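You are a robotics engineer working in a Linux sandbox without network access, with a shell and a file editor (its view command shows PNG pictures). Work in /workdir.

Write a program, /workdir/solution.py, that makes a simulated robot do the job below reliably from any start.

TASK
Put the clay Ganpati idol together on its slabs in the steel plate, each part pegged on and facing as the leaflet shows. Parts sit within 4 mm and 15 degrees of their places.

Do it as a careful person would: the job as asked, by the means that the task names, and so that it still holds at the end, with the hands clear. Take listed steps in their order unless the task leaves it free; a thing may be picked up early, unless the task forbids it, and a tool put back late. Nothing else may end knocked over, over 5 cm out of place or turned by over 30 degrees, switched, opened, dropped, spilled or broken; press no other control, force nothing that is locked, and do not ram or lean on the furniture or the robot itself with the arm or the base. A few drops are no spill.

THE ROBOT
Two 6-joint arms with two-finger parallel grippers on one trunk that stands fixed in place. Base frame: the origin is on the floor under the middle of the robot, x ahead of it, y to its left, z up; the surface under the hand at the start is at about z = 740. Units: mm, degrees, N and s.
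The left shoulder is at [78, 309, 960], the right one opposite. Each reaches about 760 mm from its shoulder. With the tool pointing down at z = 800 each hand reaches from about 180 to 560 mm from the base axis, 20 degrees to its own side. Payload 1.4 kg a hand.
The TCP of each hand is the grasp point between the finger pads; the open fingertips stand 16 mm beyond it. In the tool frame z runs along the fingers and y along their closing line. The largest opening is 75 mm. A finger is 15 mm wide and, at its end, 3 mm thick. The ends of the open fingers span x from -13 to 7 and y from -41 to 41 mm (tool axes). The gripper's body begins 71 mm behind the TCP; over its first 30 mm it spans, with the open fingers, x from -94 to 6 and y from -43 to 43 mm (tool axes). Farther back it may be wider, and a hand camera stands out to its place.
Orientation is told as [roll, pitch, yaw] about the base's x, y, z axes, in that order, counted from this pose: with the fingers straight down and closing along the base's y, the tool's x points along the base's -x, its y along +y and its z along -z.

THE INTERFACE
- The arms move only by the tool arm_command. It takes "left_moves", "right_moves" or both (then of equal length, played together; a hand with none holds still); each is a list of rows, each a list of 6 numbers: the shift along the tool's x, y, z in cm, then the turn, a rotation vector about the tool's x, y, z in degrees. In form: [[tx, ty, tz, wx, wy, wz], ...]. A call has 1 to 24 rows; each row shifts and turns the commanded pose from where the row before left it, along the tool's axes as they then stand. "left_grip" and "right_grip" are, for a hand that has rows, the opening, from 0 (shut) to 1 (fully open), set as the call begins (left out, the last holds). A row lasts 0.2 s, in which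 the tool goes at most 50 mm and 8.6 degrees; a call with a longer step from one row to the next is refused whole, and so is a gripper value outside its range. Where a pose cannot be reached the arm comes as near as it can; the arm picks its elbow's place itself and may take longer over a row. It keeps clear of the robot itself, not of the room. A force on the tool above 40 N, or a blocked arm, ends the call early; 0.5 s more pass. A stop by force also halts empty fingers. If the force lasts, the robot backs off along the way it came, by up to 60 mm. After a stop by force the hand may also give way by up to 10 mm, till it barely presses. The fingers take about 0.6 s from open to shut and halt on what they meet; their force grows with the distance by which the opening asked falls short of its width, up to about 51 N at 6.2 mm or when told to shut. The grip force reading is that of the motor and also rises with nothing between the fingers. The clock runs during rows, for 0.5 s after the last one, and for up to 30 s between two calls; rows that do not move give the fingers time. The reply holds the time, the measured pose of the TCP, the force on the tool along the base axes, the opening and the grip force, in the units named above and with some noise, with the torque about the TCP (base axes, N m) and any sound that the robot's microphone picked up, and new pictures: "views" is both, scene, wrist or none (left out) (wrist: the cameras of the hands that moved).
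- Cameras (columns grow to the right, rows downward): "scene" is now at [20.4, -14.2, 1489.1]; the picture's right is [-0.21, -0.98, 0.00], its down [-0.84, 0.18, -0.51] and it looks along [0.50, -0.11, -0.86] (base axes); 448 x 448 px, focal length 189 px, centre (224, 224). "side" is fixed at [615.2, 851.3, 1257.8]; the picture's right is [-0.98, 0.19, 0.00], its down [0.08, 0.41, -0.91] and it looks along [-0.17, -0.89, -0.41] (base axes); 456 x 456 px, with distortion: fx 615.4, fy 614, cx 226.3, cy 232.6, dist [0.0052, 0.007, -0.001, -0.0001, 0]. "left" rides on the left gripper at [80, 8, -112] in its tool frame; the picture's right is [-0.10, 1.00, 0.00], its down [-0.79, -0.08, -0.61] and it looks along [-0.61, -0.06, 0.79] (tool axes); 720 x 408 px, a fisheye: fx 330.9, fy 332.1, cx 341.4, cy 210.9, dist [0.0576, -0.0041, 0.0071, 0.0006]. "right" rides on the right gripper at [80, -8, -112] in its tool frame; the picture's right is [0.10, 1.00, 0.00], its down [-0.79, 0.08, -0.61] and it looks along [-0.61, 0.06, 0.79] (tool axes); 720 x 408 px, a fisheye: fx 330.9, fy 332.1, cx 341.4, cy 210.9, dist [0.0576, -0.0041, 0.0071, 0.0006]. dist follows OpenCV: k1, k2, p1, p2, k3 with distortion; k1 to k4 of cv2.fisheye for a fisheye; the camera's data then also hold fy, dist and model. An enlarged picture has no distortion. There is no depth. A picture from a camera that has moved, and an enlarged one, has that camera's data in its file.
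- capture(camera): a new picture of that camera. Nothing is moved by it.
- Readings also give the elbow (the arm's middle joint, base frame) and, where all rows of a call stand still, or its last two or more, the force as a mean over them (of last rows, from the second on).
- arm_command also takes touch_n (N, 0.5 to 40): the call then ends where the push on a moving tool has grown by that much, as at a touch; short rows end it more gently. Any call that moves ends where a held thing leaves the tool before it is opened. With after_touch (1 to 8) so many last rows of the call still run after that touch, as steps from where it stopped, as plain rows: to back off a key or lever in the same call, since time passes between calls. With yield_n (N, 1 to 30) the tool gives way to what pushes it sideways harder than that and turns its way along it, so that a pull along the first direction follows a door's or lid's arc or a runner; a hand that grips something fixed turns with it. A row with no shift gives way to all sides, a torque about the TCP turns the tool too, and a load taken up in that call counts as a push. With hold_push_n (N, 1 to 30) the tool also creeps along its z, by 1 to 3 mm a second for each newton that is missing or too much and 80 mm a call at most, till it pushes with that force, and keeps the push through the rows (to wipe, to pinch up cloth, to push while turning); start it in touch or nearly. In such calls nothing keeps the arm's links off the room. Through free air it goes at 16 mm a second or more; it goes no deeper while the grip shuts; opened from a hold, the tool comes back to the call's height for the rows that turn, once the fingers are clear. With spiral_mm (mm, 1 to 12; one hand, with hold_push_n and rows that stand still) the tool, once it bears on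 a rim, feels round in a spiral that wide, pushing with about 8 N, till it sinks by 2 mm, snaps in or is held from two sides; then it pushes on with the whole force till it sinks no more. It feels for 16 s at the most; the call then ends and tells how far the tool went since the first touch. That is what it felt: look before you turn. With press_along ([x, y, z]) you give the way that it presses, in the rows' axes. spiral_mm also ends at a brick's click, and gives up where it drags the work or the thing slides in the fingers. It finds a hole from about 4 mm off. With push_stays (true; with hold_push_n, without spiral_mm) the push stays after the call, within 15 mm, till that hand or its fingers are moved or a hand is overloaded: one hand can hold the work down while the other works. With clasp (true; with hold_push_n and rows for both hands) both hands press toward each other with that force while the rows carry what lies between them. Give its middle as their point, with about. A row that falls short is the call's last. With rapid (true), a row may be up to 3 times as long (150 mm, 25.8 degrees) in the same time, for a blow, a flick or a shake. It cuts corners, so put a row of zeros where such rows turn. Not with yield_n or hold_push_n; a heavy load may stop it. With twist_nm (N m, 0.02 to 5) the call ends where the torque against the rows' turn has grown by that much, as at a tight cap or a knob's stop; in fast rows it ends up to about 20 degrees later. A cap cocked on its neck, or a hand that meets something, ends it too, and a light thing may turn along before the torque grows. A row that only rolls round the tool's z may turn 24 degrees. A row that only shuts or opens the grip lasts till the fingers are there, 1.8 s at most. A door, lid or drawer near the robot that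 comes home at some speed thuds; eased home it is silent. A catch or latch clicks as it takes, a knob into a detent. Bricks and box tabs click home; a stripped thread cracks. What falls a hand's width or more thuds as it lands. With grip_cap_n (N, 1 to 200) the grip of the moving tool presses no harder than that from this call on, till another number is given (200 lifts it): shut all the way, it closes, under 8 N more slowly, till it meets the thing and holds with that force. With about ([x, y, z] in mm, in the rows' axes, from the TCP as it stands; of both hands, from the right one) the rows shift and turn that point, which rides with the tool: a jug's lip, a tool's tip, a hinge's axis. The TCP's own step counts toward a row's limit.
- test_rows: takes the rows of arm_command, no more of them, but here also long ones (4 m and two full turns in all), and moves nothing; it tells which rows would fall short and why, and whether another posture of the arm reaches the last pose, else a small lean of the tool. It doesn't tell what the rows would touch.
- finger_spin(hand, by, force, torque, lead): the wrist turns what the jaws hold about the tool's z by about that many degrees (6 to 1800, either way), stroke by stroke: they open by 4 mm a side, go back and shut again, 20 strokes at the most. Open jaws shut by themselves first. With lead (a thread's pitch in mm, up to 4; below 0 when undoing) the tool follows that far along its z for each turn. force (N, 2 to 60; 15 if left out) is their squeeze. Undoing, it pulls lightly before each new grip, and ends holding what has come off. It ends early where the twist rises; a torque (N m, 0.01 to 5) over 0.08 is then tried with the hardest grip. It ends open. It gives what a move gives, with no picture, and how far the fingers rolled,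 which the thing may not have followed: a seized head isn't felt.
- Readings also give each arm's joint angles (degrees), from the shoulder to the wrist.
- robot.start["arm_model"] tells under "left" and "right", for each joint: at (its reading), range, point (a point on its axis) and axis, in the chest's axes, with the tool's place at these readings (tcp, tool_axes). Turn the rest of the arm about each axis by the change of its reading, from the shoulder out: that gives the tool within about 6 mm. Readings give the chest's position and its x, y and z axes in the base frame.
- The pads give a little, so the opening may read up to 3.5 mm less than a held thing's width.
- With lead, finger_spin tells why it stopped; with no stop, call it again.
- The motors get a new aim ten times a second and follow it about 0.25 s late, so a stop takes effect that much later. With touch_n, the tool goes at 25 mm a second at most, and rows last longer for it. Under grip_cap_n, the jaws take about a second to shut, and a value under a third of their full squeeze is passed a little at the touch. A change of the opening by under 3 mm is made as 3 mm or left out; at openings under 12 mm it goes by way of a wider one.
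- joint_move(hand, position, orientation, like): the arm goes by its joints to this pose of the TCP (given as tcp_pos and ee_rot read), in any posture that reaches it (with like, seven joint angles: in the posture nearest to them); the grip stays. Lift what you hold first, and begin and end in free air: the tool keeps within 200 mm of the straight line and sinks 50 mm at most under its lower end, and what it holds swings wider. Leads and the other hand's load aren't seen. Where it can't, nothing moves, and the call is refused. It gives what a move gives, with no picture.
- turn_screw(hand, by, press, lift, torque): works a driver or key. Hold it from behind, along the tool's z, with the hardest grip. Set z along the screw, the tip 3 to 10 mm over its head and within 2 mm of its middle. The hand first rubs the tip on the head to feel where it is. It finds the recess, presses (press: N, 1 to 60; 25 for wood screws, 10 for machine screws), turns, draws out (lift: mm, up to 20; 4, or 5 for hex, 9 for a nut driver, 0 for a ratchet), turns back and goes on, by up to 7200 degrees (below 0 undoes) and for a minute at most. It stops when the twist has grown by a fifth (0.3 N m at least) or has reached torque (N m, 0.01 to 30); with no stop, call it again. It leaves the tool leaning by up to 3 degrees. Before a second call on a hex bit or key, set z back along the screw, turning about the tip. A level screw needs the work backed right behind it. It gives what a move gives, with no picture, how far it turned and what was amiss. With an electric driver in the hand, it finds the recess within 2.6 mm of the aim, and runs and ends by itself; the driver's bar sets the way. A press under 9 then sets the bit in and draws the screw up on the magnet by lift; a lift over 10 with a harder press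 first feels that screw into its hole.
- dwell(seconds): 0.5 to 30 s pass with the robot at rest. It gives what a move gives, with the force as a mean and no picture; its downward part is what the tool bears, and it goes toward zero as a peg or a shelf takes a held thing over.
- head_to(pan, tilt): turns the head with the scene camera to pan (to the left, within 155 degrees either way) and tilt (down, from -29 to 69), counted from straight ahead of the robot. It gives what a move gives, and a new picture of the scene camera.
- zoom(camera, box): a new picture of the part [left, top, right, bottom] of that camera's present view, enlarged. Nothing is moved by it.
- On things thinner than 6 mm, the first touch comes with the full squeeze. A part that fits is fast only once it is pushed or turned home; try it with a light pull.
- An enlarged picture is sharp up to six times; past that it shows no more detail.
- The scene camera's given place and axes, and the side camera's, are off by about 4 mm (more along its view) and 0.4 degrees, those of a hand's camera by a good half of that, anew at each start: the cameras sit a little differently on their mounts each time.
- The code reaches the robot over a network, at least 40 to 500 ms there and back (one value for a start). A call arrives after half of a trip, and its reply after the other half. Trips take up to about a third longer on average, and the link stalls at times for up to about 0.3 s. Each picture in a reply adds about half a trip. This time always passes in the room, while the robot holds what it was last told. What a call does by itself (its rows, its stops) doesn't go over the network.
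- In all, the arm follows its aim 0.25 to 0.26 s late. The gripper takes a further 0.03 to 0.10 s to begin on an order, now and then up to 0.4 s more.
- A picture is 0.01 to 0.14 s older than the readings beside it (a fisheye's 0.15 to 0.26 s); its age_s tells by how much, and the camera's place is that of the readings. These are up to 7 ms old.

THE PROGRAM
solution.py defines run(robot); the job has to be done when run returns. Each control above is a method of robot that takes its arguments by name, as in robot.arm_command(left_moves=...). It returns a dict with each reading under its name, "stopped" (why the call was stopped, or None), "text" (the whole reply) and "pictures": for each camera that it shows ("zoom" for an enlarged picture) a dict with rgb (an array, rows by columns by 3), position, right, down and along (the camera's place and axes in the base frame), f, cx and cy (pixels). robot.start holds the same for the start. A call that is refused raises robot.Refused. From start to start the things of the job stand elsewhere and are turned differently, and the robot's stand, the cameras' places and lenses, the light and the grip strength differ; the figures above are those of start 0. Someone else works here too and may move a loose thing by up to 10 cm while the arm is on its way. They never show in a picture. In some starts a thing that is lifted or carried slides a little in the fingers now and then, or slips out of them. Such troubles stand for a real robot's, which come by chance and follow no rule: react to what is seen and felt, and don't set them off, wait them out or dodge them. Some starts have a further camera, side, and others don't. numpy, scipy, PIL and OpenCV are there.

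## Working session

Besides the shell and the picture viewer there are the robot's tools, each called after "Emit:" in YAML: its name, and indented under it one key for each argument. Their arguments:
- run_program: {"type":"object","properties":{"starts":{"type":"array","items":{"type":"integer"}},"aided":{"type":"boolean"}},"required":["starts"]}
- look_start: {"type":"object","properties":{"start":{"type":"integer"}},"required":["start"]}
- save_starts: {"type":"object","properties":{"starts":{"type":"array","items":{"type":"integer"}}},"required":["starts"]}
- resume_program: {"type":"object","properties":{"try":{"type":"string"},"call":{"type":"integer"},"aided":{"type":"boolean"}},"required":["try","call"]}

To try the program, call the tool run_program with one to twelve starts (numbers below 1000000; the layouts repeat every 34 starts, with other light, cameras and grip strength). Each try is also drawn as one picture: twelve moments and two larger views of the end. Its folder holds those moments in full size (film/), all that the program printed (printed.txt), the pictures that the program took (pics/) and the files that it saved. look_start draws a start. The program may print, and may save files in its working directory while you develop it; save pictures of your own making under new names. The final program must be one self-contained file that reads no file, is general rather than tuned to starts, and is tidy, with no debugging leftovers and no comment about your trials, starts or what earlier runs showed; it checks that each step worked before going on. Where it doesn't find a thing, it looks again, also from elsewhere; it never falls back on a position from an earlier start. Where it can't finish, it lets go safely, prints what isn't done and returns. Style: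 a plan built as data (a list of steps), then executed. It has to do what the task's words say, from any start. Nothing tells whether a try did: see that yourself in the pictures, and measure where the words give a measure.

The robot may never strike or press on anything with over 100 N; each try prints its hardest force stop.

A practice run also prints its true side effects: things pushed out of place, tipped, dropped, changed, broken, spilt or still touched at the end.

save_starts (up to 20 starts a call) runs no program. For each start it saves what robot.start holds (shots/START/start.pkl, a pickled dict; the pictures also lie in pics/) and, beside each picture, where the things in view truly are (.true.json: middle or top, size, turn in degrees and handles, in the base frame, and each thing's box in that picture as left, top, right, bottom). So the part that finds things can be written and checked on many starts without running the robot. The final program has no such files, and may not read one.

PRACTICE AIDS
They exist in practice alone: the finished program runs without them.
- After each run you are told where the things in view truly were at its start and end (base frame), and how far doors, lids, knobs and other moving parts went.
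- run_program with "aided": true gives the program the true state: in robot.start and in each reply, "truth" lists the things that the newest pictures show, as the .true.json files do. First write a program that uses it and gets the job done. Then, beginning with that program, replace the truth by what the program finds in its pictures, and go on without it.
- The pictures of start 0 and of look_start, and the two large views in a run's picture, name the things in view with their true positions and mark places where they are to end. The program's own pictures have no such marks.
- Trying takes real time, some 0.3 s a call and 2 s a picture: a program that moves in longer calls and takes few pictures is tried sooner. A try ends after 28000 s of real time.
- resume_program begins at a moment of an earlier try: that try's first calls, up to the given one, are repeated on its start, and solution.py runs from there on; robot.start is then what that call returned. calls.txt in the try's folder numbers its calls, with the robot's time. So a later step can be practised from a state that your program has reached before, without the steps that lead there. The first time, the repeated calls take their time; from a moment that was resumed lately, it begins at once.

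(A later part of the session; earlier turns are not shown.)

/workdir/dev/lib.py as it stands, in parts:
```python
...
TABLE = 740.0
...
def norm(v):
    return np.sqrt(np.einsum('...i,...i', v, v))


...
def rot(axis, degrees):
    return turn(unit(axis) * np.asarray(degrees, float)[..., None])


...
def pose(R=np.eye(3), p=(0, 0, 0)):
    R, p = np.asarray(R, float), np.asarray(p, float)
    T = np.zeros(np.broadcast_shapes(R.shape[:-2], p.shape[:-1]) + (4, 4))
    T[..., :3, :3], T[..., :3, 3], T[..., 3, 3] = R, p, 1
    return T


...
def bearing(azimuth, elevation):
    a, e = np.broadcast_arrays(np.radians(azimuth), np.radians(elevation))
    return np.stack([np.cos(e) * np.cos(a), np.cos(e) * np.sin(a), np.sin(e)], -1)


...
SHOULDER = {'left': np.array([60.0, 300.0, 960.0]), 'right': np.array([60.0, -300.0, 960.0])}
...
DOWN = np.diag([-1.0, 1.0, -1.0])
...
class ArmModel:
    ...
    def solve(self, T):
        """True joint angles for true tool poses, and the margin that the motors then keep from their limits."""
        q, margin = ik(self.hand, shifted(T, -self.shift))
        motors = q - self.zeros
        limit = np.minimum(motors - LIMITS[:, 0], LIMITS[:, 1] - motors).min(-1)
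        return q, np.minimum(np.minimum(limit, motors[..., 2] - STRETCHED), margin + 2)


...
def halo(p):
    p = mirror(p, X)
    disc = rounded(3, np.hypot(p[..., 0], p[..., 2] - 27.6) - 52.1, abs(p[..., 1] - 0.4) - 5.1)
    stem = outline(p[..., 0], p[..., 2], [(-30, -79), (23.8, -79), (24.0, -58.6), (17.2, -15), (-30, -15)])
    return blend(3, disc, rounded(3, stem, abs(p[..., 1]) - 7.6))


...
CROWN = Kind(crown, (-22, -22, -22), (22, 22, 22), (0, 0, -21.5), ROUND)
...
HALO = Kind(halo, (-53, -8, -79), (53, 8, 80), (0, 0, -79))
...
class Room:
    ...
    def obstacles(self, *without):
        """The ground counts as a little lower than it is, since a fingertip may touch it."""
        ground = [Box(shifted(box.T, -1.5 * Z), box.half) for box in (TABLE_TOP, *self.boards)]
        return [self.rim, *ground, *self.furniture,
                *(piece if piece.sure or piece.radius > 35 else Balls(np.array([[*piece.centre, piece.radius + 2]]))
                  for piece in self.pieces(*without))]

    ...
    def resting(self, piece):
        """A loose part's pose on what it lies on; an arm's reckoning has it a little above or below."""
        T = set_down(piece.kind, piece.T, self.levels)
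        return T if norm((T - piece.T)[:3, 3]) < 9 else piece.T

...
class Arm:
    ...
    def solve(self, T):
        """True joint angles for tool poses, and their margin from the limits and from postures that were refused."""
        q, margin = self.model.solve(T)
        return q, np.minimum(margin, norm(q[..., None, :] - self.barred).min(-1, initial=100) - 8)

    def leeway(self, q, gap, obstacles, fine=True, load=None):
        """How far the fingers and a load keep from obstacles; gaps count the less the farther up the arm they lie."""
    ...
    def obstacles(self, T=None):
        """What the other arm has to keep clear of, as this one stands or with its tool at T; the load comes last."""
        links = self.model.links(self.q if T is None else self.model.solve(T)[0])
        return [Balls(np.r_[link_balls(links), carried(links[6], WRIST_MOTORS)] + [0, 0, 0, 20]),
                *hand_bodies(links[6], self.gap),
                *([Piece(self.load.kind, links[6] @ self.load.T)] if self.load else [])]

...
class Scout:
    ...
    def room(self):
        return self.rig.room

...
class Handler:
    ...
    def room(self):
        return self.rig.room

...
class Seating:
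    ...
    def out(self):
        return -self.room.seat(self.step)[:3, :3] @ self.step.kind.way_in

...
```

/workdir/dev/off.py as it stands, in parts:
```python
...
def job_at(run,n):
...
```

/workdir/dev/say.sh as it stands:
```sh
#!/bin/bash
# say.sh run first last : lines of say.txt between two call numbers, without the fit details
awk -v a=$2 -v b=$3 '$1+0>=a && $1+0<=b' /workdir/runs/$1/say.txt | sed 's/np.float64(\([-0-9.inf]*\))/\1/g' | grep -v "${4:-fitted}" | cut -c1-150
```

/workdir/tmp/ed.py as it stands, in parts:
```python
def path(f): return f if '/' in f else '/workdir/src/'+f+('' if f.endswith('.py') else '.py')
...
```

```bash
cd /workdir && cat src/20_kinematics.py src/60_arm.py
```

```text
# ======================================================================== kinematics

SHOULDER = {'left': np.array([60.0, 300.0, 960.0]), 'right': np.array([60.0, -300.0, 960.0])}
JOINTS = ((2, (0, 0, 0)), (1, (20, 0, 0)), (1, (0, 0, 264)), (1, (245, 0, 60)), (2, (74, 0, 0)), (0, (0, 0, 0)))
LIMITS = np.array([[-148, 148], [-88, 118], [2, 175], [-88, 88], [-88, 88], [-118, 118.0]])
FLANGE = pose([[0, 0, 1], [0, 1, 0], [-1, 0, 0]], (166.3, 0, -44))
DOWN = np.diag([-1.0, 1.0, -1.0])
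LINK_MASSES = ((1, (0, 0, 132), 1.5), (2, (130, 0, 50), 1.0), (3, (50, 0, 20), 0.45), (4, (10, 0, 0), 0.4),
               (5, (70, 0, 0), 0.7))
HOME_JOINTS = np.array([0, 11, 109, 60, 0, 0.0])
STRETCHED = 26.0


def link_frames(hand, q):
    """Frames of the six links and of the tool for joint angles (..., 6)."""
    q = np.radians(np.asarray(q, float) - [0, 0, 90, 0, 0, 0])
    T, frames = pose(p=SHOULDER[hand]), []
    for k, (axis, offset) in enumerate(JOINTS):
        J = pose(p=np.broadcast_to(offset, q.shape[:-1] + (3,)))
        i, j = (axis + 1) % 3, (axis + 2) % 3
        J[..., i, i] = J[..., j, j] = np.cos(q[..., k])
        J[..., j, i] = np.sin(q[..., k])
        J[..., i, j] = -J[..., j, i]
        T = T @ J
        frames.append(T)
    return frames + [T @ FLANGE]


def fk(hand, q):
    return link_frames(hand, q)[-1]


def ik(hand, T):
    """Joint angles for tool poses (..., 4, 4), and how many degrees they keep from the nearest limit."""
    R, p = T[..., :3, :3], T[..., :3, 3]
    w = p - 166.3 * R[..., 2] - 44 * R[..., 0] - SHOULDER[hand]
    q1 = np.arctan2(w[..., 1], w[..., 0])
    M = R @ FLANGE[:3, :3].T
    c, s = np.cos(q1)[..., None], np.sin(q1)[..., None]
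    n0, n1, n2 = c * M[..., 0, :] + s * M[..., 1, :], c * M[..., 1, :] - s * M[..., 0, :], M[..., 2, :]
    q5 = np.arcsin(np.clip(n1[..., 0], -1, 1))
    q6 = np.arctan2(-n1[..., 2], n1[..., 1])
    pitch = np.arctan2(-n2[..., 0], n0[..., 0])
    r = np.hypot(w[..., 0], w[..., 1]) - 20 - 74 * np.cos(pitch)
    h = w[..., 2] + 74 * np.sin(pitch)
    upper, fore = 264.0, np.hypot(245, 60)
    cos_bend = (r * r + h * h - upper ** 2 - fore ** 2) / (2 * upper * fore)
    bend = np.arccos(np.clip(cos_bend, -1, 1))
    q2 = np.arctan2(r, h) - np.arctan2(fore * np.sin(bend), upper + fore * np.cos(bend))
    q3 = bend + np.arctan2(60, 245)
    q4 = (pitch - q2 - q3 + 1.5 * np.pi) % (2 * np.pi) - np.pi
    q = np.degrees(np.stack([q1, q2, q3, q4, q5, q6], -1))
    margin = np.minimum(q - LIMITS[:, 0], LIMITS[:, 1] - q).min(-1)
    stretch = np.where(cos_bend < 1, np.degrees(bend) - 12, -12 - 100 * (cos_bend - 1))
    return q, np.minimum(margin, stretch)


def gravity(hand, q, masses):
    """The torques at the joints from masses (link, centre, kg)."""
    frames, torque = link_frames(hand, q), np.zeros(np.shape(q))
    for link, centre, mass in masses:
        for j, (axis, _) in enumerate(JOINTS[:link + 1]):
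            lever = apply(frames[link], centre) - frames[j][..., :3, 3]
            torque[..., j] += 0.00981 * mass * np.cross(lever, frames[j][..., :3, axis])[..., 2]
    return torque


def sag(hand, q):
    """How far the links hang off their motors' angles under their own weight, in degrees."""
    torque = gravity(hand, q, LINK_MASSES)
    return (torque * [0, 0.059, 0.025, 0.40, 0.50, 0] + np.tanh(torque / 0.05) * [0, 0, 0, 0.10, 0.11, 0]
            + (q - HOME_JOINTS) * [0, 0.0037, 0.0052, 0.0039, 0.0022, 0] + [0, -0.56, 0.08, 0.23, 0, 0])


def backlash(lag):
    """How far the links trail their motors, from how far the motors trail their command."""
    return np.clip(lag, -0.4, 0.4) * [-0.38, -0.07, 0, 0, 0, 0] + np.tanh(lag / 0.05) * [0, 0, 0, 0, 0.03, -0.07]


def read_pose(reply, hand):
    R = Rotation.from_euler('xyz', reply[hand + '_ee_rot'], degrees=True).as_matrix() @ DOWN
    return pose(R, reply[hand + '_tcp_pos'])


class ArmModel:
    """Where an arm truly is. Its errors: six joint zeros, a shift of the shoulder, the seat of the camera."""
    SPREAD = np.array([0.5, 0.35, 0.4, 2.4, 2.0, 2.5, 1.3, 1.3, 1.3, 0.12, 0.12, 0.12, 1.3, 1.3, 3.4])

    def __init__(self, hand, nominal_mount):
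        self.hand, self.nominal_mount = hand, nominal_mount
        self.set(np.zeros(15))

    def set(self, errors):
        self.errors, self.zeros = errors, errors[:6]
        home = fk(self.hand, [HOME_JOINTS, HOME_JOINTS + self.zeros])[:, :3, 3]
        self.shift = errors[6:9] + home[0] - home[1] + [0, 1.1 * SIDE[self.hand], 1.5]
        self.mount = self.nominal_mount @ nudge(errors[9:])

    def links(self, q):
        return [shifted(T, self.shift) for T in link_frames(self.hand, q)]

    def tool(self, q):
        """The tool's pose at true joint angles."""
        return shifted(fk(self.hand, q), self.shift)

    def motors(self, q):
        """What the motors read at true joint angles."""
        return q - self.zeros - sag(self.hand, q - self.zeros)

    def solve(self, T):
        """True joint angles for true tool poses, and the margin that the motors then keep from their limits."""
        q, margin = ik(self.hand, shifted(T, -self.shift))
        motors = q - self.zeros
        limit = np.minimum(motors - LIMITS[:, 0], LIMITS[:, 1] - motors).min(-1)
        return q, np.minimum(np.minimum(limit, motors[..., 2] - STRETCHED), margin + 2)


# ======================================================================== driving one arm

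STILL = [0.0] * 6
FRICTION = np.array([0.19, 0.4, 0.26, 0.22, 0.25, 0.25])
SOFTNESS = np.array([0.46, 0.46, 0.4, 4.6, 4.0, 4.0])
CLAY_DENSITY = 2.3e-6
PARKED = np.array([100, -10, 105, 75, 0, 0.0])


def stations_along(hand, poses, mm):
    """Poses, a row apart, that lead through the given ones at so many mm a row, easing in and out.

    No joint is hurried, since the arm would swing past its aim."""
    poses = np.array(poses)
    steps = inv(poses[:-1]) @ poses[1:]
    rows = [norm(steps[:, :3, 3]) / mm, norm(rotvec(steps[:, :3, :3])) / min(7.8, mm / 4),
            abs(np.diff(ik(hand, poses)[0], axis=0)[:, :3]).max(1) / 6.5]
    way = np.cumsum(np.r_[0, np.max(rows, 0)])
    for count in itertools.count(1):
        speeds = np.minimum(0.4 * np.minimum(np.arange(count) + 1, count - np.arange(count)), 1)
        if speeds.sum() >= way[-1]:
            places = np.interp(np.cumsum(speeds[:-1]) / speeds.sum() * way[-1], way, np.arange(len(poses)))
            return [*(between(poses[int(at)], poses[int(at) + 1], at % 1) for at in places), poses[-1]]


def rows_to(aim, stations):
    """The rows that lead from an aim through stations, rounded as the robot takes them, and the aim they end at."""
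    rows = []
    for station in stations:
        step = inv(aim) @ station
        rows.append(np.round(np.r_[step[:3, 3] / 10, rotvec(step[:3, :3])], 2))
        aim = aim @ pose(turn(rows[-1][3:]), 10 * rows[-1][:3])
    return [row.tolist() for row in rows], aim


class Arm:
    """One arm, moved in true joint angles and true poses.

    aim is the pose that its motors were last told, load the piece that it holds, told in the tool's axes."""

    def __init__(self, robot, hand):
        self.robot, self.hand = robot, hand
        self.lens = View.of(robot.start['pictures'][hand])
        self.aim, self.aim_known = read_pose(robot.start, hand), False
        self.model = ArmModel(hand, inv(self.aim) @ self.lens.T)
        self.other, self.load, self.barred = None, None, np.zeros((0, 6))
        self.note(robot.start)

    def note(self, reply):
        self.reply, self.motors = reply, ik(self.hand, read_pose(reply, self.hand))[0]
        self.gap = reply[self.hand + '_finger_gap']
        self.force = np.array(reply.get(self.hand + '_mean force', reply[self.hand + '_ft_force']))
        return reply

    @property
    def lag(self):
        return ik(self.hand, self.aim)[0] - self.motors

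    @property
    def posture(self):
        return self.motors + sag(self.hand, self.motors) + backlash(self.lag)

    @property
    def q(self):
        return self.posture + self.model.zeros

    @property
    def tool(self):
        return self.model.tool(self.q)

    @property
    def held(self):
        return Piece(self.load.kind, self.tool @ self.load.T)

    def solve(self, T):
        """True joint angles for tool poses, and their margin from the limits and from postures that were refused."""
        q, margin = self.model.solve(T)
        return q, np.minimum(margin, norm(q[..., None, :] - self.barred).min(-1, initial=100) - 8)

    def leeway(self, q, gap, obstacles, fine=True, load=None):
        """How far the fingers and a load keep from obstacles; gaps count the less the farther up the arm they lie."""
        links, fingers = self.model.links(q), finger_balls(gap, fine)
        if load:
            fingers = np.r_[fingers, carried(load.T, balls_round(load.solid, load.radius / 40 if fine else 6))]
        return np.min([clearance(obstacles, carried(links[6], fingers), ROOMY),
                       clearance(obstacles, carried(links[6], wrist_balls(fine)), 2 * ROOMY + 5) / 2 - 2.2,
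                       clearance(obstacles, link_balls(links), 3 * ROOMY + 6) / 3 - 2], 0)

    def allowed(self, q):
        """Whether the hand keeps off the robot's body and its own upper arm."""
        links = self.model.links(q)
        hand = carried(links[6], np.r_[finger_balls(60, False), wrist_balls(False)])
        upper_arm = limb(apply(inv(links[1]), hand[..., :3]), (0, 0, 0, 38), (0, 0, 264, 38))
        return (np.minimum(robot_body(hand[..., :3]), upper_arm) > hand[..., 3]).all(-1)

    def obstacles(self, T=None):
        """What the other arm has to keep clear of, as this one stands or with its tool at T; the load comes last."""
        links = self.model.links(self.q if T is None else self.model.solve(T)[0])
        return [Balls(np.r_[link_balls(links), carried(links[6], WRIST_MOTORS)] + [0, 0, 0, 20]),
                *hand_bodies(links[6], self.gap),
                *([Piece(self.load.kind, links[6] @ self.load.T)] if self.load else [])]

    def call(self, rows, grip=None, **options):
        if grip is not None:
            options[self.hand + '_grip'] = float(np.clip(grip / 75, 0, 1))
        reply = self.note(self.robot.arm_command(**{self.hand + '_moves': rows}, **options))
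        if reply['stopped'] or 'out of reach' in reply['text']:
            self.aim, self.aim_known = fk(self.hand, self.motors), False
        return reply

    def wait(self, rows=3, **options):
        return self.call([STILL] * rows, **options)

    def recover_aim(self):
        """After a stop the robot keeps an aim of its own; telling it the pose that it has makes the aim known."""
        if not self.aim_known:
            reply = self.wait(1)
            try:
                self.note(self.robot.joint_move(hand=self.hand, position=reply[self.hand + '_tcp_pos'],
                                                orientation=reply[self.hand + '_ee_rot']))
            except self.robot.Refused:
                return
            self.aim, self.aim_known = read_pose(reply, self.hand), True

    def send(self, aims, mm=40, test=False):
        """Leads the motors' aim through the poses; a stop on the way is a trouble."""
        stations = stations_along(self.hand, [self.aim, *aims], mm)
        for first in range(0, len(stations), 24):
            rows, aim = rows_to(self.aim, stations[first:first + 24])
            if test:
                self.test(rows, stations[first:first + 24])
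            reply = self.call(rows)
            if reply['stopped']:
                self.wait(6, grip=0 if self.load else None)
                raise Upset(f'the {self.hand} arm {reply["stopped"]}')
            if 'out of reach' in reply['text']:
                raise OutOfReach(f'the {self.hand} arm fell short')
            self.aim = aim

    def test(self, rows, stations):
        """Raises OutOfReach, and bars that posture from now on, if one of the rows would fall short."""
        text = self.robot.test_rows(**{self.hand + '_moves': rows})['text']
        if 'every row is in reach' not in text:
            number = re.search(r'row (\d+)', text)
            motors = ik(self.hand, stations[min(int(number[1]), len(rows)) - 1 if number else -1])[0]
            self.barred = np.r_[self.barred, [motors + sag(self.hand, motors) + self.model.zeros]]
            raise OutOfReach(f'the {self.hand} arm cannot go that way')

    def aim_for(self, q, lead=0.0):
        """The aim that brings the arm to true joint angles, although its soft joints give way to a load."""
        motors = self.model.motors(q) + lead
        if self.load:
            weight = 6, apply(self.load.T, self.load.solid.centroid), CLAY_DENSITY * self.load.solid.volume
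            motors -= SOFTNESS * gravity(self.hand, motors, [weight])
        return fk(self.hand, np.clip(motors, LIMITS[:, 0] + 0.4, LIMITS[:, 1] - 0.4))

    def follow(self, path, mm):
        """Goes through true joint angles (n, 6)."""
        self.send(self.aim_for(np.asarray(path)), mm, test=True)

    def steer(self, T, mm=14, since=None, bias=0.0):
        """A straight step to a true pose. The aim leads each joint that is to move by what its friction takes.

        It stops short of a stretched elbow, with which the arm would be unsteady."""
        q = self.model.solve(T)[0]
        lead = FRICTION * np.tanh(3 * (q - (self.q if since is None else since)) / FRICTION)
        aim = self.aim_for(q, lead + bias)
        while ik(self.hand, aim)[0][2] < STRETCHED + 2:
            aim = shifted(aim, 0.3 * unit(SHOULDER[self.hand] - backed(aim, 166)[:3, 3]))
        self.send([aim], mm)

    def creep(self, goal, way, step, within=np.inf, guided=0.0, give=3.5, point=0 * Z, feel=(), amiss=None):
        """Goes along a line to a goal in short steps, till it trails by give; tells how far short of it the tool is.

        A point of the tool gets within so many mm of its line before the goal, or before a last stretch on which
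        something guides it. Held up at the mouth of that stretch, it tries the sideways shifts in feel.
        It also stops where amiss, asked with the way that is left, says so."""
        def on_line(short):
            return shifted(goal, -short * way)

        told, bias, waits, feel = (goal - self.tool)[:3, 3] @ way, np.zeros(6), 0, list(feel)
        for count in range(70):
            off = apply(goal, point) - apply(self.tool, point)
            left, aside = off @ way, norm(np.cross(off, way))
            keep('creep', left, aside, left - told, self.force)  # dev
            free = left > guided - 3.5 or not guided
            linger = free and left < guided + 1 and aside > within and waits < 6
            if left - told > give:
                if free and feel:
                    self.steer(shifted(on_line(told), feel.pop(0)), 1.5, None, bias)
                    continue
                self.steer(shifted(self.tool, 0.5 * way), 2, self.model.solve(shifted(self.tool, 0.5 * way))[0])
                break
            if left < 0.7 and not linger or amiss and amiss(left):
                break
            if count and free:
                bias += 0.2 * (self.model.solve(on_line(left))[0] - self.q)
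            since = None if free else self.model.solve(on_line(told))[0]
            waits += linger
            told -= 0 if linger else min(step, left - guided if left > guided + 1 else left)
            self.steer(on_line(told), max(step / 2, 1), since, bias)
        return left

    def settle(self):
        """Waits till the arm is at rest."""
        for _ in range(4):
            before = self.tool
            self.wait(2)
            if norm((self.tool - before)[:3, 3]) < 0.6:
                break

    def look(self, centre, radius, scale=None):
        """An enlarged picture of a ball round a point, at so many pixels a mm if that is given."""
        view = enlarge(self.robot, self.hand, self.lens.at(self.tool @ self.model.mount), centre, radius)
        self.motors = ik(self.hand, view.T @ inv(self.model.nominal_mount))[0]
        view = view.at(self.tool @ self.model.mount)
        view.hand = self.hand
        view.hidden_by = hand_bodies(self.tool, self.gap)[1:] + hand_bodies(self.other.tool, self.other.gap)
        return view.facing(centre, radius, scale) if scale else view


def enlarge(robot, camera, lens, centre, radius):
    height, width = lens.rgb.shape[:2]
    uv = lens.project(centre)
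    half = int(np.clip(radius * lens.scale(centre), width / 12, height / 2))
    left, top = (int(np.clip(middle - half, 0, size - 2 * half)) for middle, size in zip(uv, (width, height)))
    return View.of(robot.zoom(camera=camera, box=[left, top, left + 2 * half, top + 2 * half])['pictures']['zoom'])
```

```bash
cd /workdir && cat src/52_room.py; cat dev/off.py; grep -n "def crown" -A14 src/42_shapes.py;  grep -n "def wrist" -A16 src/42_shapes.py; grep -n "def finger" -A12 src/42_shapes.py
```

```text
# ======================================================================== keeping clear of things

ROOMY = 16.0
EFFORT = np.array([1.2, 1.2, 1, 0.6, 0.5, 0.3])
UPPER_ARM = np.linspace([0, 0, 60, 50], [0, 0, 264, 50], 5)
FOREARM = np.linspace([20, 0, 50, 45], [245, 0, 60, 45], 6)
WRIST_MOTORS = np.array([[-44, 0, -215, 42], [-95, 0, -195, 45.0]])
TABLE_TOP = Box.standing((600, 0), (1200, 3000), 0, TABLE)


def robot_body(p):
    """What the robot keeps its hands out of: its trunk, its shoulders and its head."""
    p = mirror(p, Y)
    return union(block(p, (0, 0, 551), (163, 430, 302)), limb(p, (60, 300, 700, 50), (60, 300, 900, 50)),
                 block(p, (0, 0, 1200), (110, 150, 400)))


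@dataclass(eq=False)
class Balls:
    """An obstacle made of balls (x, y, z, radius)."""
    balls: np.ndarray

    def __post_init__(self):
        self.centre = self.balls[:, :3].mean(0)
        self.radius = (norm(self.balls[:, :3] - self.centre) + self.balls[:, 3]).max()

    def distance(self, points):
        return (cdist(points, self.balls[:, :3]) - self.balls[:, 3]).min(1)


class Padded:
    """An obstacle with a margin round it."""

    def __init__(self, thing, margin):
        self.thing, self.margin, self.centre, self.radius = thing, margin, thing.centre, thing.radius + margin

    def distance(self, points):
        return self.thing.distance(points) - self.margin


def thinned(points, count):
    return points[np.random.default_rng(0).permutation(len(points))[:count]]


@functools.cache
def balls_round(solid, slack, growth=0.0):
    """A few balls that cover a solid. They stand out by slack, and by more with the distance from its origin."""
    cells = thinned(np.argwhere(solid.grid < -0.4), 60000)
    centres, depth = solid.low + cells * solid.step, -solid.grid[tuple(cells.T)]
    ridge = depth > ndimage.maximum_filter(-solid.grid, 3)[tuple(cells.T)] - 0.7 * solid.step
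    balls = thinned(np.c_[centres, depth + slack + growth * norm(centres)][ridge], 2000)
    skin = thinned(solid.points, 6000)
    covers = np.array([norm(skin - ball[:3]) < ball[3] for ball in balls])
    gains, left, chosen = covers.sum(1), np.ones(len(skin), bool), []
    while gains.max() > 2:
        chosen.append(gains.argmax())
        gains -= covers[:, left & covers[chosen[-1]]].sum(1)
        left &= ~covers[chosen[-1]]
    return balls[chosen]


def carried(T, balls):
    centres = balls[..., :3] @ np.swapaxes(T[..., :3, :3], -1, -2) + T[..., None, :3, 3]
    return np.concatenate([centres, np.broadcast_to(balls[..., 3:], (*centres.shape[:-1], 1))], -1)


def finger_balls(gap, fine=True):
    """The fingers in the tool's axes, for one opening or for many."""
    finger = balls_round(FINGER.solid, 0.4 if fine else 5, 0.05) + np.multiply.outer(gap, [[0, 0.5, 0, 0]])
    return np.concatenate([finger, finger * [1, -1, 1, 1]], -2)


def wrist_balls(fine=True):
    return np.r_[balls_round(WRIST.solid, 3 if fine else 10), WRIST_MOTORS]


def link_balls(links):
    return np.concatenate([carried(links[1], UPPER_ARM), carried(links[2], FOREARM)], -2)


def hand_bodies(tool, gap):
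    finger = pose(p=(0, gap / 2, 0))
    return [Body(WRIST.solid, tool), Body(FINGER.solid, tool @ finger),
            Body(FINGER.solid, tool @ np.diag([1.0, -1, 1, 1]) @ finger)]


def clearance(obstacles, balls, most=ROOMY):
    """The least gap between obstacles and each set of balls (..., n, 4), up to a most."""
    centres, radii = np.ascontiguousarray(balls[..., :3]).reshape(-1, 3), balls[..., 3].ravel()
    gaps = np.full(len(radii), float(most))
    low, high = (centres - radii[:, None]).min(0, initial=1e4), (centres + radii[:, None]).max(0, initial=-1e4)
    for obstacle in obstacles:
        if norm(np.clip(obstacle.centre, low, high) - obstacle.centre) < obstacle.radius + most:
            near = np.flatnonzero(norm(centres - obstacle.centre) - radii < obstacle.radius + most)
            gaps[near] = np.minimum(gaps[near], obstacle.distance(centres[near]) - radii[near])
    return gaps.reshape(balls.shape[:-1]).min(-1)


class Room:
    """What is known of the things on the table."""

    def __init__(self, base, boards, furniture):
        self.boards, self.furniture, self.loose, self.seated = boards, furniture, [], {'slabs': Piece(SLABS, base)}

    @property
    def base(self):
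        return self.seated['slabs'].T

    @property
    def levels(self):
        """What a part may lie on."""
        return self.boards + [Box(self.base @ pose(p=(0, y, 0)), np.array(half))
                              for y, half in ((-5, (98, 83, 15)), (7.4, (83, 58, 27)))]

    @property
    def rim(self):
        """The steel plate's rim."""
        return Balls(carried(self.base, np.c_[143 * bearing(np.arange(0, 360, 3), 0) + 9 * Z, np.full(120, 10)]))

    def pieces(self, *without):
        return [piece for piece in (*self.seated.values(), *self.loose) if piece not in without]

    @property
    def posts(self):
        return [box for box in self.furniture if 5 < box.half[0] < 15]

    def hiding(self, piece):
        """What may stand between a camera and a piece."""
        return self.pieces(piece) + self.posts

    def obstacles(self, *without):
        """The ground counts as a little lower than it is, since a fingertip may touch it."""
        ground = [Box(shifted(box.T, -1.5 * Z), box.half) for box in (TABLE_TOP, *self.boards)]
        return [self.rim, *ground, *self.furniture,
                *(piece if piece.sure or piece.radius > 35 else Balls(np.array([[*piece.centre, piece.radius + 2]]))
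                  for piece in self.pieces(*without))]

    def on_table(self, points):
        """Whether a part may lie at points."""
        ahead = points[..., 0] - self.base[0, 3]
        return (ahead > -240) & (ahead < 360) & (abs(points[..., 1] + 100) < 680) & (self.furniture[-1].distance(points) > -10)

    def in_plate(self, points, margin=0.0):
        return norm((points - self.base[:3, 3])[..., :2]) < 150 + margin

    def pegged(self, piece):
        """Whether a loose part may stand on a peg."""
        foot = apply(piece.T, piece.kind.hole)
        return self.in_plate(foot) or any(box.distance(foot) < 12 for box in self.furniture)

    def turn_board(self, pivot, yaw):
        """Turns the board under a point about that, with what stands on it."""
        for board in self.boards:
            if level_at([board], pivot) > TABLE:
                for thing in [*(thing for thing in self.furniture + self.loose if level_at([board], thing.centre) > TABLE),
                              board]:
                    thing.T = turned(thing.T, yaw * Z, pivot)

    def move(self, by):
        for thing in (*self.boards, *self.furniture, *self.pieces()):
            thing.T = by @ thing.T

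    def move_idol(self, base):
        by = base @ inv(self.base)
        for piece in self.seated.values():
            piece.T = by @ piece.T

    def level(self):
        """Sets the idol back onto the table; an arm's reckoning has it a little off."""
        self.move_idol(pose(frame(Z, self.base[:3, 0]), (*self.base[:2, 3], TABLE)))

    def seat(self, step, bearer=None):
        """Where a part belongs: on its peg as that stands, square to the slabs unless its own peg is square."""
        if bearer is None:
            bearer = self.seated[step.on].T if step.on in self.seated else self.seat(STEPS[step.on])
        axes = (bearer if step.kind is TRUNK else self.base)[:3, :3] @ rot(Z, step.yaw)
        return pose(axes, apply(bearer, step.peg) - axes @ step.kind.hole)

    def place(self, step):
        """Where the leaflet has a part, counted from the slabs."""
        return self.seat(step, self.place(STEPS[step.on]) if step.on in STEPS else self.base)

    def astray(self, step, piece):
        """By how many mm a part, or what it is to bear, is off the step's place, and by how many degrees."""
        place = self.place(step)
        turns = alike_poses(step.kind, piece.T, 2)
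        T = turns[norm(rotvec((turns @ inv(place))[:, :3, :3])).argmin()]
        points = np.array([step.kind.solid.centre, *(other.peg + other.kind.solid.centre * (other.kind is TRUNK)
                                                     for other in PLAN if other.on == step.name)])
        turned = angle(T[:3, 2], place[:3, 2]) if step.kind.alike == ROUND else norm(rotvec((T @ inv(place))[:3, :3]))
        return norm(apply(T, points) - apply(place, points)).max(), turned

    def resting(self, piece):
        """A loose part's pose on what it lies on; an arm's reckoning has it a little above or below."""
        T = set_down(piece.kind, piece.T, self.levels)
        return T if norm((T - piece.T)[:3, 3]) < 9 else piece.T

    def on_peg(self, step, piece):
        """Whether a piece is the step's part and has that step's peg in it."""
        hole = step.kind.hole
        return piece.kind is step.kind and norm(apply(piece.T, hole) - apply(self.seat(step), hole)) < step.length - 2

    def on_idol(self, piece):
        return any(self.on_peg(step, piece) for step in PLAN if step.on in STEPS)

    def way_out(self, piece):
        """The way in which to lift a loose part: up, unless it hangs on its peg."""
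        return next((-self.seat(step)[:3, :3] @ step.kind.way_in for step in PLAN if self.on_peg(step, piece)), Z)

    def free_spots(self, piece, keep_off):
        """Level places on the table or a board with room for a part and a hand, well spread."""
        grid = np.stack(np.meshgrid(np.arange(-150, 100, 12) + self.base[0, 3], np.arange(-600, 400, 12), TABLE), -1)
        spots, radius = grid.reshape(-1, 3), min(piece.radius, 45)
        levels = level_at(self.boards, spots[:, None] + (radius + 6) * bearing(np.arange(0, 360, 45), 0))
        spots = np.c_[spots[:, :2], levels[:, 0]][np.ptp(levels, axis=1) == 0]
        spots = spots[~self.in_plate(spots, 10 + max(radius, 30))]
        probes = np.c_[spots + 10 * Z, np.full(len(spots), radius)][:, None]
        gaps = clearance([*self.furniture, *self.pieces(piece), *keep_off], probes, 45) - abs(spots[:, 1] + 50) / 100
        chosen = []
        while len(chosen) < 14 and gaps.max(initial=0) > 12:
            chosen.append(spots[gaps.argmax()])
            gaps[norm(spots - chosen[-1]) < 60] = 0
        return np.reshape(chosen, (-1, 3))


def joint_line(a, b):
    return np.linspace(a, b, int(norm((b - a) * EFFORT) / 1.6) + 2)[1:]


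def find_path(start, goal, free, hints, tries):
    """The corners of a way through free joint angles, found by two trees that grow toward each other."""
    def grow(tree, target):
        branch = min(tree, key=lambda branch: norm(branch[-1] - target))
        line = joint_line(branch[-1], target)
        reached = np.argmin(np.r_[free(line), False])
        if reached == len(line) or reached > 4:
            tree.append([*branch, line[-1] if reached == len(line) else line[reached - 3]])
        return reached == len(line)

    trees = [[[start]], [[goal]]]
    if grow(trees[0], goal):
        return [start, goal]
    for tree, targets in zip(trees, hints):
        for target in targets:
            grow(tree, target)
    for k in range(tries):
        mine, other = trees[k % 2], trees[1 - k % 2]
        if k > 1:
            between_ends = start + RANDOM.random((6, 1)) * (goal - start) + RANDOM.normal(0, 12 + k / 4, (6, 6))
            near_tree = RANDOM.choice([branch[-1] for branch in mine], 6) + RANDOM.normal(0, 14, (6, 6)) / EFFORT
            targets = np.clip(near_tree if k % 4 < 2 else between_ends, *LIMITS.T)
            grow(mine, targets[free(targets).argmax()])
        if grow(other, mine[-1][-1]):
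            corners = trees[0][-1] + trees[1][-1][-2::-1]
            path = [start]
            while len(corners) > 1:
                corners = corners[next(n for n in range(len(corners) - 1, 0, -1)
                                       if n == 1 or free(joint_line(corners[0], corners[n])).all()):]
                path.append(corners[0])
            return path
    return None
"""Offline: job_at(run, call) restores the job as it stood at the last STATE before a call."""
import sys; sys.path.insert(0,'/workdir/dev')
from data import *
import lib, devrun
class Fake:
    Refused=RuntimeError
    def __init__(s): s.start=pickle.load(open('/workdir/shots/0/start.pkl','rb'))
def job_at(run,n):
    last=None
    with open('/workdir/runs/%s/log.pkl'%run,'rb') as f:
        while True:
            try: e=pickle.load(f)
            except Exception: break
            if e['_n']>n: break
            if e['_name']=='state': last=e
    job=Job(Fake()); devrun.restore(lib,job,last['state']); return job,STEPS[last['step']]
lib.DEV.say=lambda *a:print(*a); lib.DEV.keep=lambda *a:None
78:def crown(p):
79-    return lathe(p, (21.6, -22), (21.8, -12.9), (17.7, -11), (18.2, -5.2), (13.3, -2), (13.6, 2.5), (8.0, 7.5),
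80-                 (7.6, 11.0), (3.1, 15.2), (1.1, 21.3))
81-
82-
83-def modak(p):
84-    return lathe(p, (13 / 2, -11), (9.5, -7.8), (9.6, -1.7), (6.2, 4.4), (1.2, 10.8))
85-
86-
87-def mouse(p):
88-    body = egg(p, (4.6, 0.7, -2.3), (14.2, 9.2, 10.6))
89-    snout = limb(p, (-7.7, 0.7, 2.9, 6.6), (-18.3, 0.7, 3.8, 2.2))
90-    ears = egg(mirror(p - (0, 0.7, 0), Y), (-6.6, 4.8, 8.8), (1.1, 2.7, 3.1))
91-    tail = limb(p, (16.7, 0.8, -6.3, 2), (20.2, -2.5, -7.4, 1.4), (16.4, -7.1, -7.2, 1.3), (8.8, -8.7, -7.3, 1.5))
92-    return trim(1, union(blend(3, body, snout), ears, tail), -19 / 2 - p[..., 2])
123:def wrist(p):
124-    """The gripper's body with its camera."""
125-    motor = rounded(3, np.hypot(p[..., 0] + 44, p[..., 1]) - 29, abs(p[..., 2] + 135) - 52)
126-    camera = block((p - (80, 0, -112)) @ rot(Y, -37.7), (0, 0, -12), (12.5, 21, 12.5), 2)
127-    return union(block(p, (-44, 0, -74), (50, 44, 12), 2), motor, block(p, (-80, 0, -97), (12, 20, 12), 2),
128-                 limb(p, (-20, 0, -123, 5), (88, 0, -123, 5)), camera)
114:def finger(p):
115-    """A finger whose pad lies at y = 0."""
116-    x, y, z = np.moveaxis(p, -1, 0)
117-    side = outline(x, z, [(7.0, 16.0), (-4.0, 16.0), (-47.0, -29.0), (-66.0, -44.0), (-85, -50), (-94, -53), (-94, -62),
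118-                          (7.0, -62)])
119-    back = outline(y, z, [(0, 16), (3.0, 16), (6.5, -8), (22.0, -52), (22.0, -62), (0, -62)])
120-    return rounded(0.3, side, back)
121-
122-
123-def wrist(p):
124-    """The gripper's body with its camera."""
125-    motor = rounded(3, np.hypot(p[..., 0] + 44, p[..., 1]) - 29, abs(p[..., 2] + 135) - 52)
126-    camera = block((p - (80, 0, -112)) @ rot(Y, -37.7), (0, 0, -12), (12.5, 21, 12.5), 2)
```

```bash
cd /workdir && cat > tmp/fc.py <<'EOF'
import sys; sys.path.insert(0,'/workdir/dev')
from off import *
np.set_printoptions(precision=1,suppress=True,linewidth=200)
job,step=job_at('027_start139',1925); room=job.room; arm=job.rig.arms[1]; print(arm.hand)
cr=[p for p in room.loose if p.kind is CROWN][0]; halo=[p for p in room.loose if p.kind is HALO][0]
print(cr.T[:3,3],halo.T[:3,3],[(b.T[:3,3],b.half) for b in room.boards])
T=room.resting(cr); out=cr.centre-SHOULDER['right']; az=np.degrees(np.arctan2(out[1],out[0])); print(norm(out[:2]),az)
for name,obs in (('all',room.obstacles(cr)),('nohalo',room.obstacles(cr,halo))):
  for h in (8,14,22,27,31,35):
    best=[]
    for tilt in np.arange(46,68,1.):
      for da in (-12,-8,-4,0,4,8,12):
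        for roll in (-20,-10,0,10,20):
          R=rot(Z,az+da)@rot(Y,-tilt)@DOWN@rot(Z,roll)
          beyond=np.arange(-16,12,1.)
          c=np.array([*T[:2,3],TABLE+h])+np.outer(beyond,bearing(az,0))
          tools=pose(np.repeat(R[None],len(beyond),0),c-R@[4,0,12.5])
          q,m=arm.solve(tools); ok=m>2.5
          if not ok.any(): continue
          k=np.flatnonzero(ok)[-1]
          g=arm.leeway(q[k:k+1],40,obs)[0]
          if g>0.3: best.append((beyond[k],round(g,1),tilt,da,roll))
    print(name,h,sorted(best)[::-1][:4])
EOF
python tmp/fc.py | sed 's/np.float64(\([-0-9.inf]*\))/\1/g'
```

```text
right
[ 733.8 -551.9  762.3] [ 638.  -598.8  832. ] [(array([490. ,  64.3, 652. ]), array([125.4, 162.7, 100. ])), (array([ 506.1, -546.2,  652. ]), array([162.7, 128. , 100. ]))]
719.3494611734919 -20.497270830961387
all 8 []
all 14 []
all 22 []
all 27 []
all 31 []
all 35 []
nohalo 8 []
nohalo 14 []
nohalo 22 []
nohalo 27 [(-15.0, 0.3, 57.0, 8, -20), (-16.0, 0.3, 57.0, 12, -20), (-16.0, 0.3, 57.0, 4, -20)]
nohalo 31 [(-12.0, 1.0, 58.0, 8, -20), (-12.0, 1.0, 58.0, 4, -20), (-12.0, 0.9, 58.0, -4, 20), (-12.0, 0.9, 58.0, -8, 20)]
nohalo 35 [(-9.0, 1.6, 59.0, 8, -20), (-9.0, 1.6, 59.0, 4, -20), (-9.0, 1.5, 59.0, -4, 20), (-9.0, 1.5, 59.0, -8, 20)]
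```

```bash
cd /workdir && bash dev/say.sh 027_start139 2255 2900 "fitted\|arrived\|way True\|sighted\|STATE" | head -90; bash dev/say.sh 027_start144 1775 2400 "fitted\|arrived\|way True\|STATE" | head -120
```

```text
2261 t3025 seen halo True 0.84 [ 0.5 -0.9 -1. ]
2261 t3025 direct []
2261 t3025 detours left 44 [(42.4, 'rest')]
2261 t3025 detours right 42 [(42.5, 'rest')]
2261 t3025 PICK halo left 10 48 
2283 t3061 gripped 10.2 8.9 16.5 [-0.4 -0.4 -0.4]
2289 t3071 onward [(40.8, 'rest')]
2305 t3093 put down -0.97
2326 t3121 seen halo True 0.9 [0.1 1.5 0.5]
2326 t3121 direct []
2326 t3121 detours left 45 [(44.4, 'rest')]
2326 t3121 detours right 56 [(45.2, 'rest')]
2326 t3121 PICK halo left 10 24 
2359 t3173 gripped 10.2 8.9 26.2 [ 0.6 -0.4 -4.9]
2365 t3183 onward [(42.4, 'rest')]
2382 t3205 put down 0.12
2398 t3224 seen halo True 0.8 [0.8 0.  0.4]
2398 t3224 direct [(32.3, 'right')]
2398 t3224 detours left 49 [(46.9, 'rest'), (49.2, 'rest')]
2398 t3224 detours right 58 [(45.8, 'rest'), (48.1, 'rest')]
2398 t3224 PICK halo right 19 13 
2436 t3282 gripped 19.4 8.9 23.1 [-3.5 -2.3  1.1]
2442 t3291 onward [(45.5, 'rest'), (47.9, 'rest')]
2455 t3310 put down 4.32
2474 t3330 seen halo True 0.85 [-0.1 -1.9  1.7]
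2474 t3330 direct [(26.0, 'right')]
2474 t3330 detours left 31 [(48.9, 'rest'), (45.0, 'rest'), (43.2, 'pass')]
2474 t3330 detours right 73 [(47.9, 'rest'), (44.1, 'rest')]
2474 t3330 PICK halo right 19 32 
2493 t3362 gripped 19.2 8.9 37.0 [-1.6 -1.4 -1.2]
2499 t3371 onward [(46.7, 'rest'), (43.0, 'rest')]
2512 t3390 put down 3.17
2531 t3410 seen halo True 0.82 [ 0.1 -2.2  3.5]
2531 t3410 direct [(25.2, 'right')]
2531 t3410 detours left 32 [(50.9, 'rest'), (46.0, 'rest'), (48.6, 'pass')]
2531 t3410 detours right 76 [(49.9, 'rest'), (44.9, 'rest')]
2531 t3410 PICK halo right 24 57 
2554 t3446 gripped 24.1 8.9 36.2 [-4.1 -0.5 -0.1]
2560 t3456 onward [(49.0, 'rest'), (44.0, 'rest')]
2576 t3478 put down 2.92
2599 t3509 seen halo True 0.86 [ 1.2 -2.8  0.5]
2599 t3509 direct [(24.7, 'right')]
2599 t3509 detours left 81 [(51.7, 'rest'), (46.4, 'rest'), (73.3, 'pass')]
2599 t3509 detours right 30 [(52.1, 'rest'), (46.9, 'rest')]
2599 t3509 PICK halo right 22 57 
2634 t3564 gripped 22.0 8.9 37.1 [-1.5  3.   1.4]
2641 t3575 onward [(51.0, 'rest'), (45.7, 'rest')]
2658 t3598 put down 1.5
2681 t3628 seen halo True 0.88 [-1.2 -2.4 -0.3]
2681 t3628 direct [(26.7, 'right')]
2681 t3628 detours left 59 [(54.7, 'rest'), (51.4, 'rest')]
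2681 t3628 detours right 43 [(53.8, 'rest'), (50.5, 'rest')]
2681 t3628 PICK halo right 17 38 
2718 t3684 gripped 17.5 8.9 29.1 [-0.4  2.5 -0.5]
2724 t3694 onward [(52.5, 'rest'), (49.2, 'rest')]
2740 t3715 put down 2.68
2760 t3743 seen halo True 0.9 [-0.1 -3.5  0.7]
2760 t3743 direct [(28.9, 'right')]
2760 t3743 detours left 56 [(55.8, 'rest'), (54.8, 'rest'), (51.2, 'pass')]
2760 t3743 detours right 50 [(55.4, 'rest'), (54.4, 'rest')]
2760 t3743 PICK halo right 24 24 
2801 t3803 gripped 24.4 8.9 26.8 [-1.9  2.6 -0.2]
2807 t3812 onward [(54.4, 'rest'), (53.3, 'rest')]
2819 t3830 put down 2.41
2834 t3848 seen halo True 0.81 [-0.1 -1.8  2.5]
2834 t3848 direct [(29.5, 'right')]
2834 t3848 detours left 54 [(57.8, 'rest'), (57.4, 'rest'), (55.0, 'pass')]
2834 t3848 detours right 52 [(57.7, 'rest'), (57.3, 'rest')]
2834 t3848 PICK halo right 17 35 
2858 t3885 gripped 17.3 8.9 29.2 [-3.4 -0.2 -0.8]
2865 t3895 onward [(56.5, 'rest'), (56.0, 'rest')]
2877 t3913 put down 3.29
2892 t3932 seen halo True 0.78 [ 0.6 -1.8  2.5]
2892 t3932 direct [(30.7, 'right')]
2892 t3932 detours left 57 [(59.8, 'rest'), (60.3, 'rest'), (56.5, 'pass')]
2892 t3932 detours right 64 [(59.7, 'rest'), (60.3, 'rest')]
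2892 t3932 PICK halo right 18 56 
1779 t2324 seen halo True 0.86 [-0.8 -1.4  1.3]
1779 t2324 direct []
1779 t2324 detours left 0 []
1779 t2324 detours right 8 [(63.3, 'rest'), (34.1, 'rest'), (51.2, 'rest')]
1779 t2324 PICK halo right 20 76 
1788 t2342 sighted 0.5 [0.4 0.5 0.7] [ 0.1 -0.1  0.2]
1794 t2349 sighted 0.35 [-0.3 -0.3 -0.8] [-0.1 -0.  -0.3]
1799 t2357 TROUBLE halo it is not where it was seen
1812 t2370 seen halo True 0.85 [ 0.  -0.2 -0.7]
1812 t2370 direct []
1812 t2370 detours left 0 []
1812 t2370 detours right 9 [(64.6, 'rest'), (36.8, 'rest'), (45.4, 'rest')]
1812 t2370 PICK halo right 22 76 
1819 t2386 sighted 0.63 [-0.2  0.4  0.8] [-0.1  0.   0.1]
1827 t2395 sighted 0.48 [ 0.3 -0.1 -0.8] [-0.1  0.  -0.1]
1840 t2414 gripped 21.8 9.3 29.2 [-1.6 -0.8 -0.5]
1848 t2428 onward [(45.9, 'rest'), (18.1, 'rest'), (35.9, 'rest')]
1870 t2465 put down 4.79
1893 t2496 seen halo True 0.82 [-6.6 -2.5 -0.5]
1893 t2496 direct [(6.2, 'left')]
1893 t2496 PICK halo left 10 72 
1900 t2509 sighted 0.71 [-2.3  2.1 -1. ] [-0.2  0.   0.5]
1907 t2518 sighted 0.71 [-0.1  0.7 -1. ] [0.1 0.  0.4]
1913 t2527 gripped 10.2 9.0 20.4 [ 1.2  0.8 -0.7]
1919 t2536 onward [(2.1, 'seat')]
1937 t2557 shares 0.61 0.69 [ 44.9 110.6]
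1941 t2561 shares 0.6 0.72 [ 45.1 110.6]
1957 t2579 shares 0.34 0.75 [36.6  4.1]
1965 t2589 shares 0.47 0.89 [14.7  2.3]
1985 t2628 lowered 9.79 []
1988 t2630 shares 0.49 0.88 [10.6  1. ]
1996 t2641 shares 0.49 0.82 [17.2  1.4]
2011 t2673 lowered 5.63 []
2014 t2674 shares 0.47 0.87 [6.1 0.9]
2022 t2685 shares 0.47 0.86 [5.3 4.2]
2031 t2696 shares 0.02 0.88 [6.2 3. ]
2062 t2738 turned 0.07 [ 1.9  1.8 49.2]
2062 t2738 AUDIT halo 0.05 [6.5 1.9];
2062 t2738 TROUBLE halo unseated True
2075 t2757 seen halo False 0.63 [ 93.7  -0.5 -89.8]
2075 t2757 direct []
2075 t2757 detours left 0 []
2075 t2757 detours right 0 []
2075 t2757 TROUBLE halo there is no way to take it
2096 t2794 seen halo True 0.74 [-0.3 -0.6 -0.2]
2096 t2794 direct []
2096 t2794 detours left 0 []
2096 t2794 detours right 1 [(140.6, 'rest'), (136.2, 'pass')]
2096 t2794 PICK halo right 25 44 
2105 t2814 sighted 0.65 [-1.   0.8 -0.2] [-0.3 -0.4  0.1]
2112 t2822 sighted 0.55 [ 0.6  1.2 -0.3] [0.1 0.1 0.1]
2118 t2832 gripped 24.7 0.0 32.1 [ 0.9  0.9 -2.7]
2125 t2842 TROUBLE halo the fingers did not close on it as they should
2138 t2855 seen halo True 0.74 [ 4.4 -1.4 -0.3]
2138 t2855 direct []
2138 t2855 detours left 0 []
2138 t2855 detours right 0 []
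2138 t2855 TROUBLE halo there is no way to take it
2150 t2878 seen halo True 0.71 [ 0.2  0.6 -1. ]
2150 t2878 direct []
2150 t2878 detours left 0 []
2150 t2878 detours right 0 []
2150 t2878 TROUBLE halo there is no way to take it
2163 t2902 seen halo True 0.72 [ 0.6  0.9 -0.2]
2163 t2902 direct []
2163 t2902 detours left 0 []
2163 t2902 detours right 0 []
2163 t2902 TROUBLE halo there is no way to take it
2196 t2958 AUDIT right bolster 0.95 [0.2 0.8]; left bolster 0.78 [0.3 1.5]; belly 0.83 [1.4 2.4]; right leg 0.81 [0.7 0.2]; left leg 0.87 [1.  1.3]; m
2210 t2977 seen halo True 0.73 [-0.3 -0.9  0. ]
2210 t2977 direct []
2210 t2977 detours left 0 []
2210 t2977 detours right 0 []
2210 t2977 TROUBLE halo there is no way to take it
2224 t3002 seen halo True 0.71 [-0.1  0.7  0.3]
2224 t3002 direct []
2224 t3002 detours left 0 []
2224 t3002 detours right 0 []
2224 t3002 TROUBLE halo there is no way to take it
2236 t3024 seen halo True 0.73 [ 0.6 -1.4 -0.1]
2236 t3024 direct []
2236 t3024 detours left 0 []
2236 t3024 detours right 0 []
2236 t3024 TROUBLE halo there is no way to take it
2249 t3047 seen halo True 0.68 [-0.8  0.6  0.1]
2249 t3047 direct []
2249 t3047 detours left 0 []
2249 t3047 detours right 3 [(131.4, 'rest'), (124.0, 'pass')]
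2249 t3047 PICK halo right 56 43 
2259 t3064 sighted 0.58 [-0.5 -0.   0.3] [-0.2 -0.2 -0.4]
2266 t3072 sighted 0.48 [-0.9  0.9  0.3] [ 0.  -0.2 -0.1]
2278 t3088 gripped 56.0 61.2 17.2 [-0.5  0.4 -0.9]
2285 t3098 TROUBLE halo the fingers did not close on it as they should
2298 t3109 seen halo True 0.8 [ 2.6 -1.3 -1.5]
2298 t3109 direct []
2298 t3109 detours left 0 []
2298 t3109 detours right 2 [(136.2, 'rest'), (134.6, 'pass')]
2298 t3109 PICK halo right 56 41 
2308 t3127 sighted 0.63 [-1.3  1.5  0.6] [-0.8  0.2 -1.3]
2314 t3134 sighted 0.5 [-0.2  0.2  0.4] [ 0.1 -0.1 -0.2]
2327 t3151 gripped 55.9 57.9 19.3 [-1.2 -0.7 -1.4]
2337 t3165 load 14 0.13 [-2.9 -1.6 -4.4] [ 3.4  0.5 -0.4] 54.3
2337 t3165 onward [(47.4, 'rest')]
2345 t3174 load 14 0.12 [ 8.6 -2.9  4.8] [-0.4  3.6  4. ] 54.3
2349 t3184 put down 33.07
2371 t3214 seen halo True 0.89 [-12.4  18.5 -14.7]
2371 t3214 direct []
2371 t3214 detours left 13 [(79.3, 'rest'), (51.8, 'pass')]
2371 t3214 detours right 2 [(81.4, 'rest'), (54.5, 'pass')]
2371 t3214 PICK halo left 48 1 
2378 t3228 sighted 0.97 [-1.1 -1.   0.1] [-0.1 -0.4  0.1]
2385 t3236 sighted 0.83 [-0.5  0.3  0.2] [-0.1  0.1 -0.1]
2392 t3246 gripped 48.0 48.0 18.8 [0.8 0.9 0.9]
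2399 t3254 load 14 0.51 [-0.7 -0.9  0.2] [ 0.7 -1.   0.3] 47.7
2399 t3254 onward [(48.3, 'rest'), (21.3, 'pass')]
```

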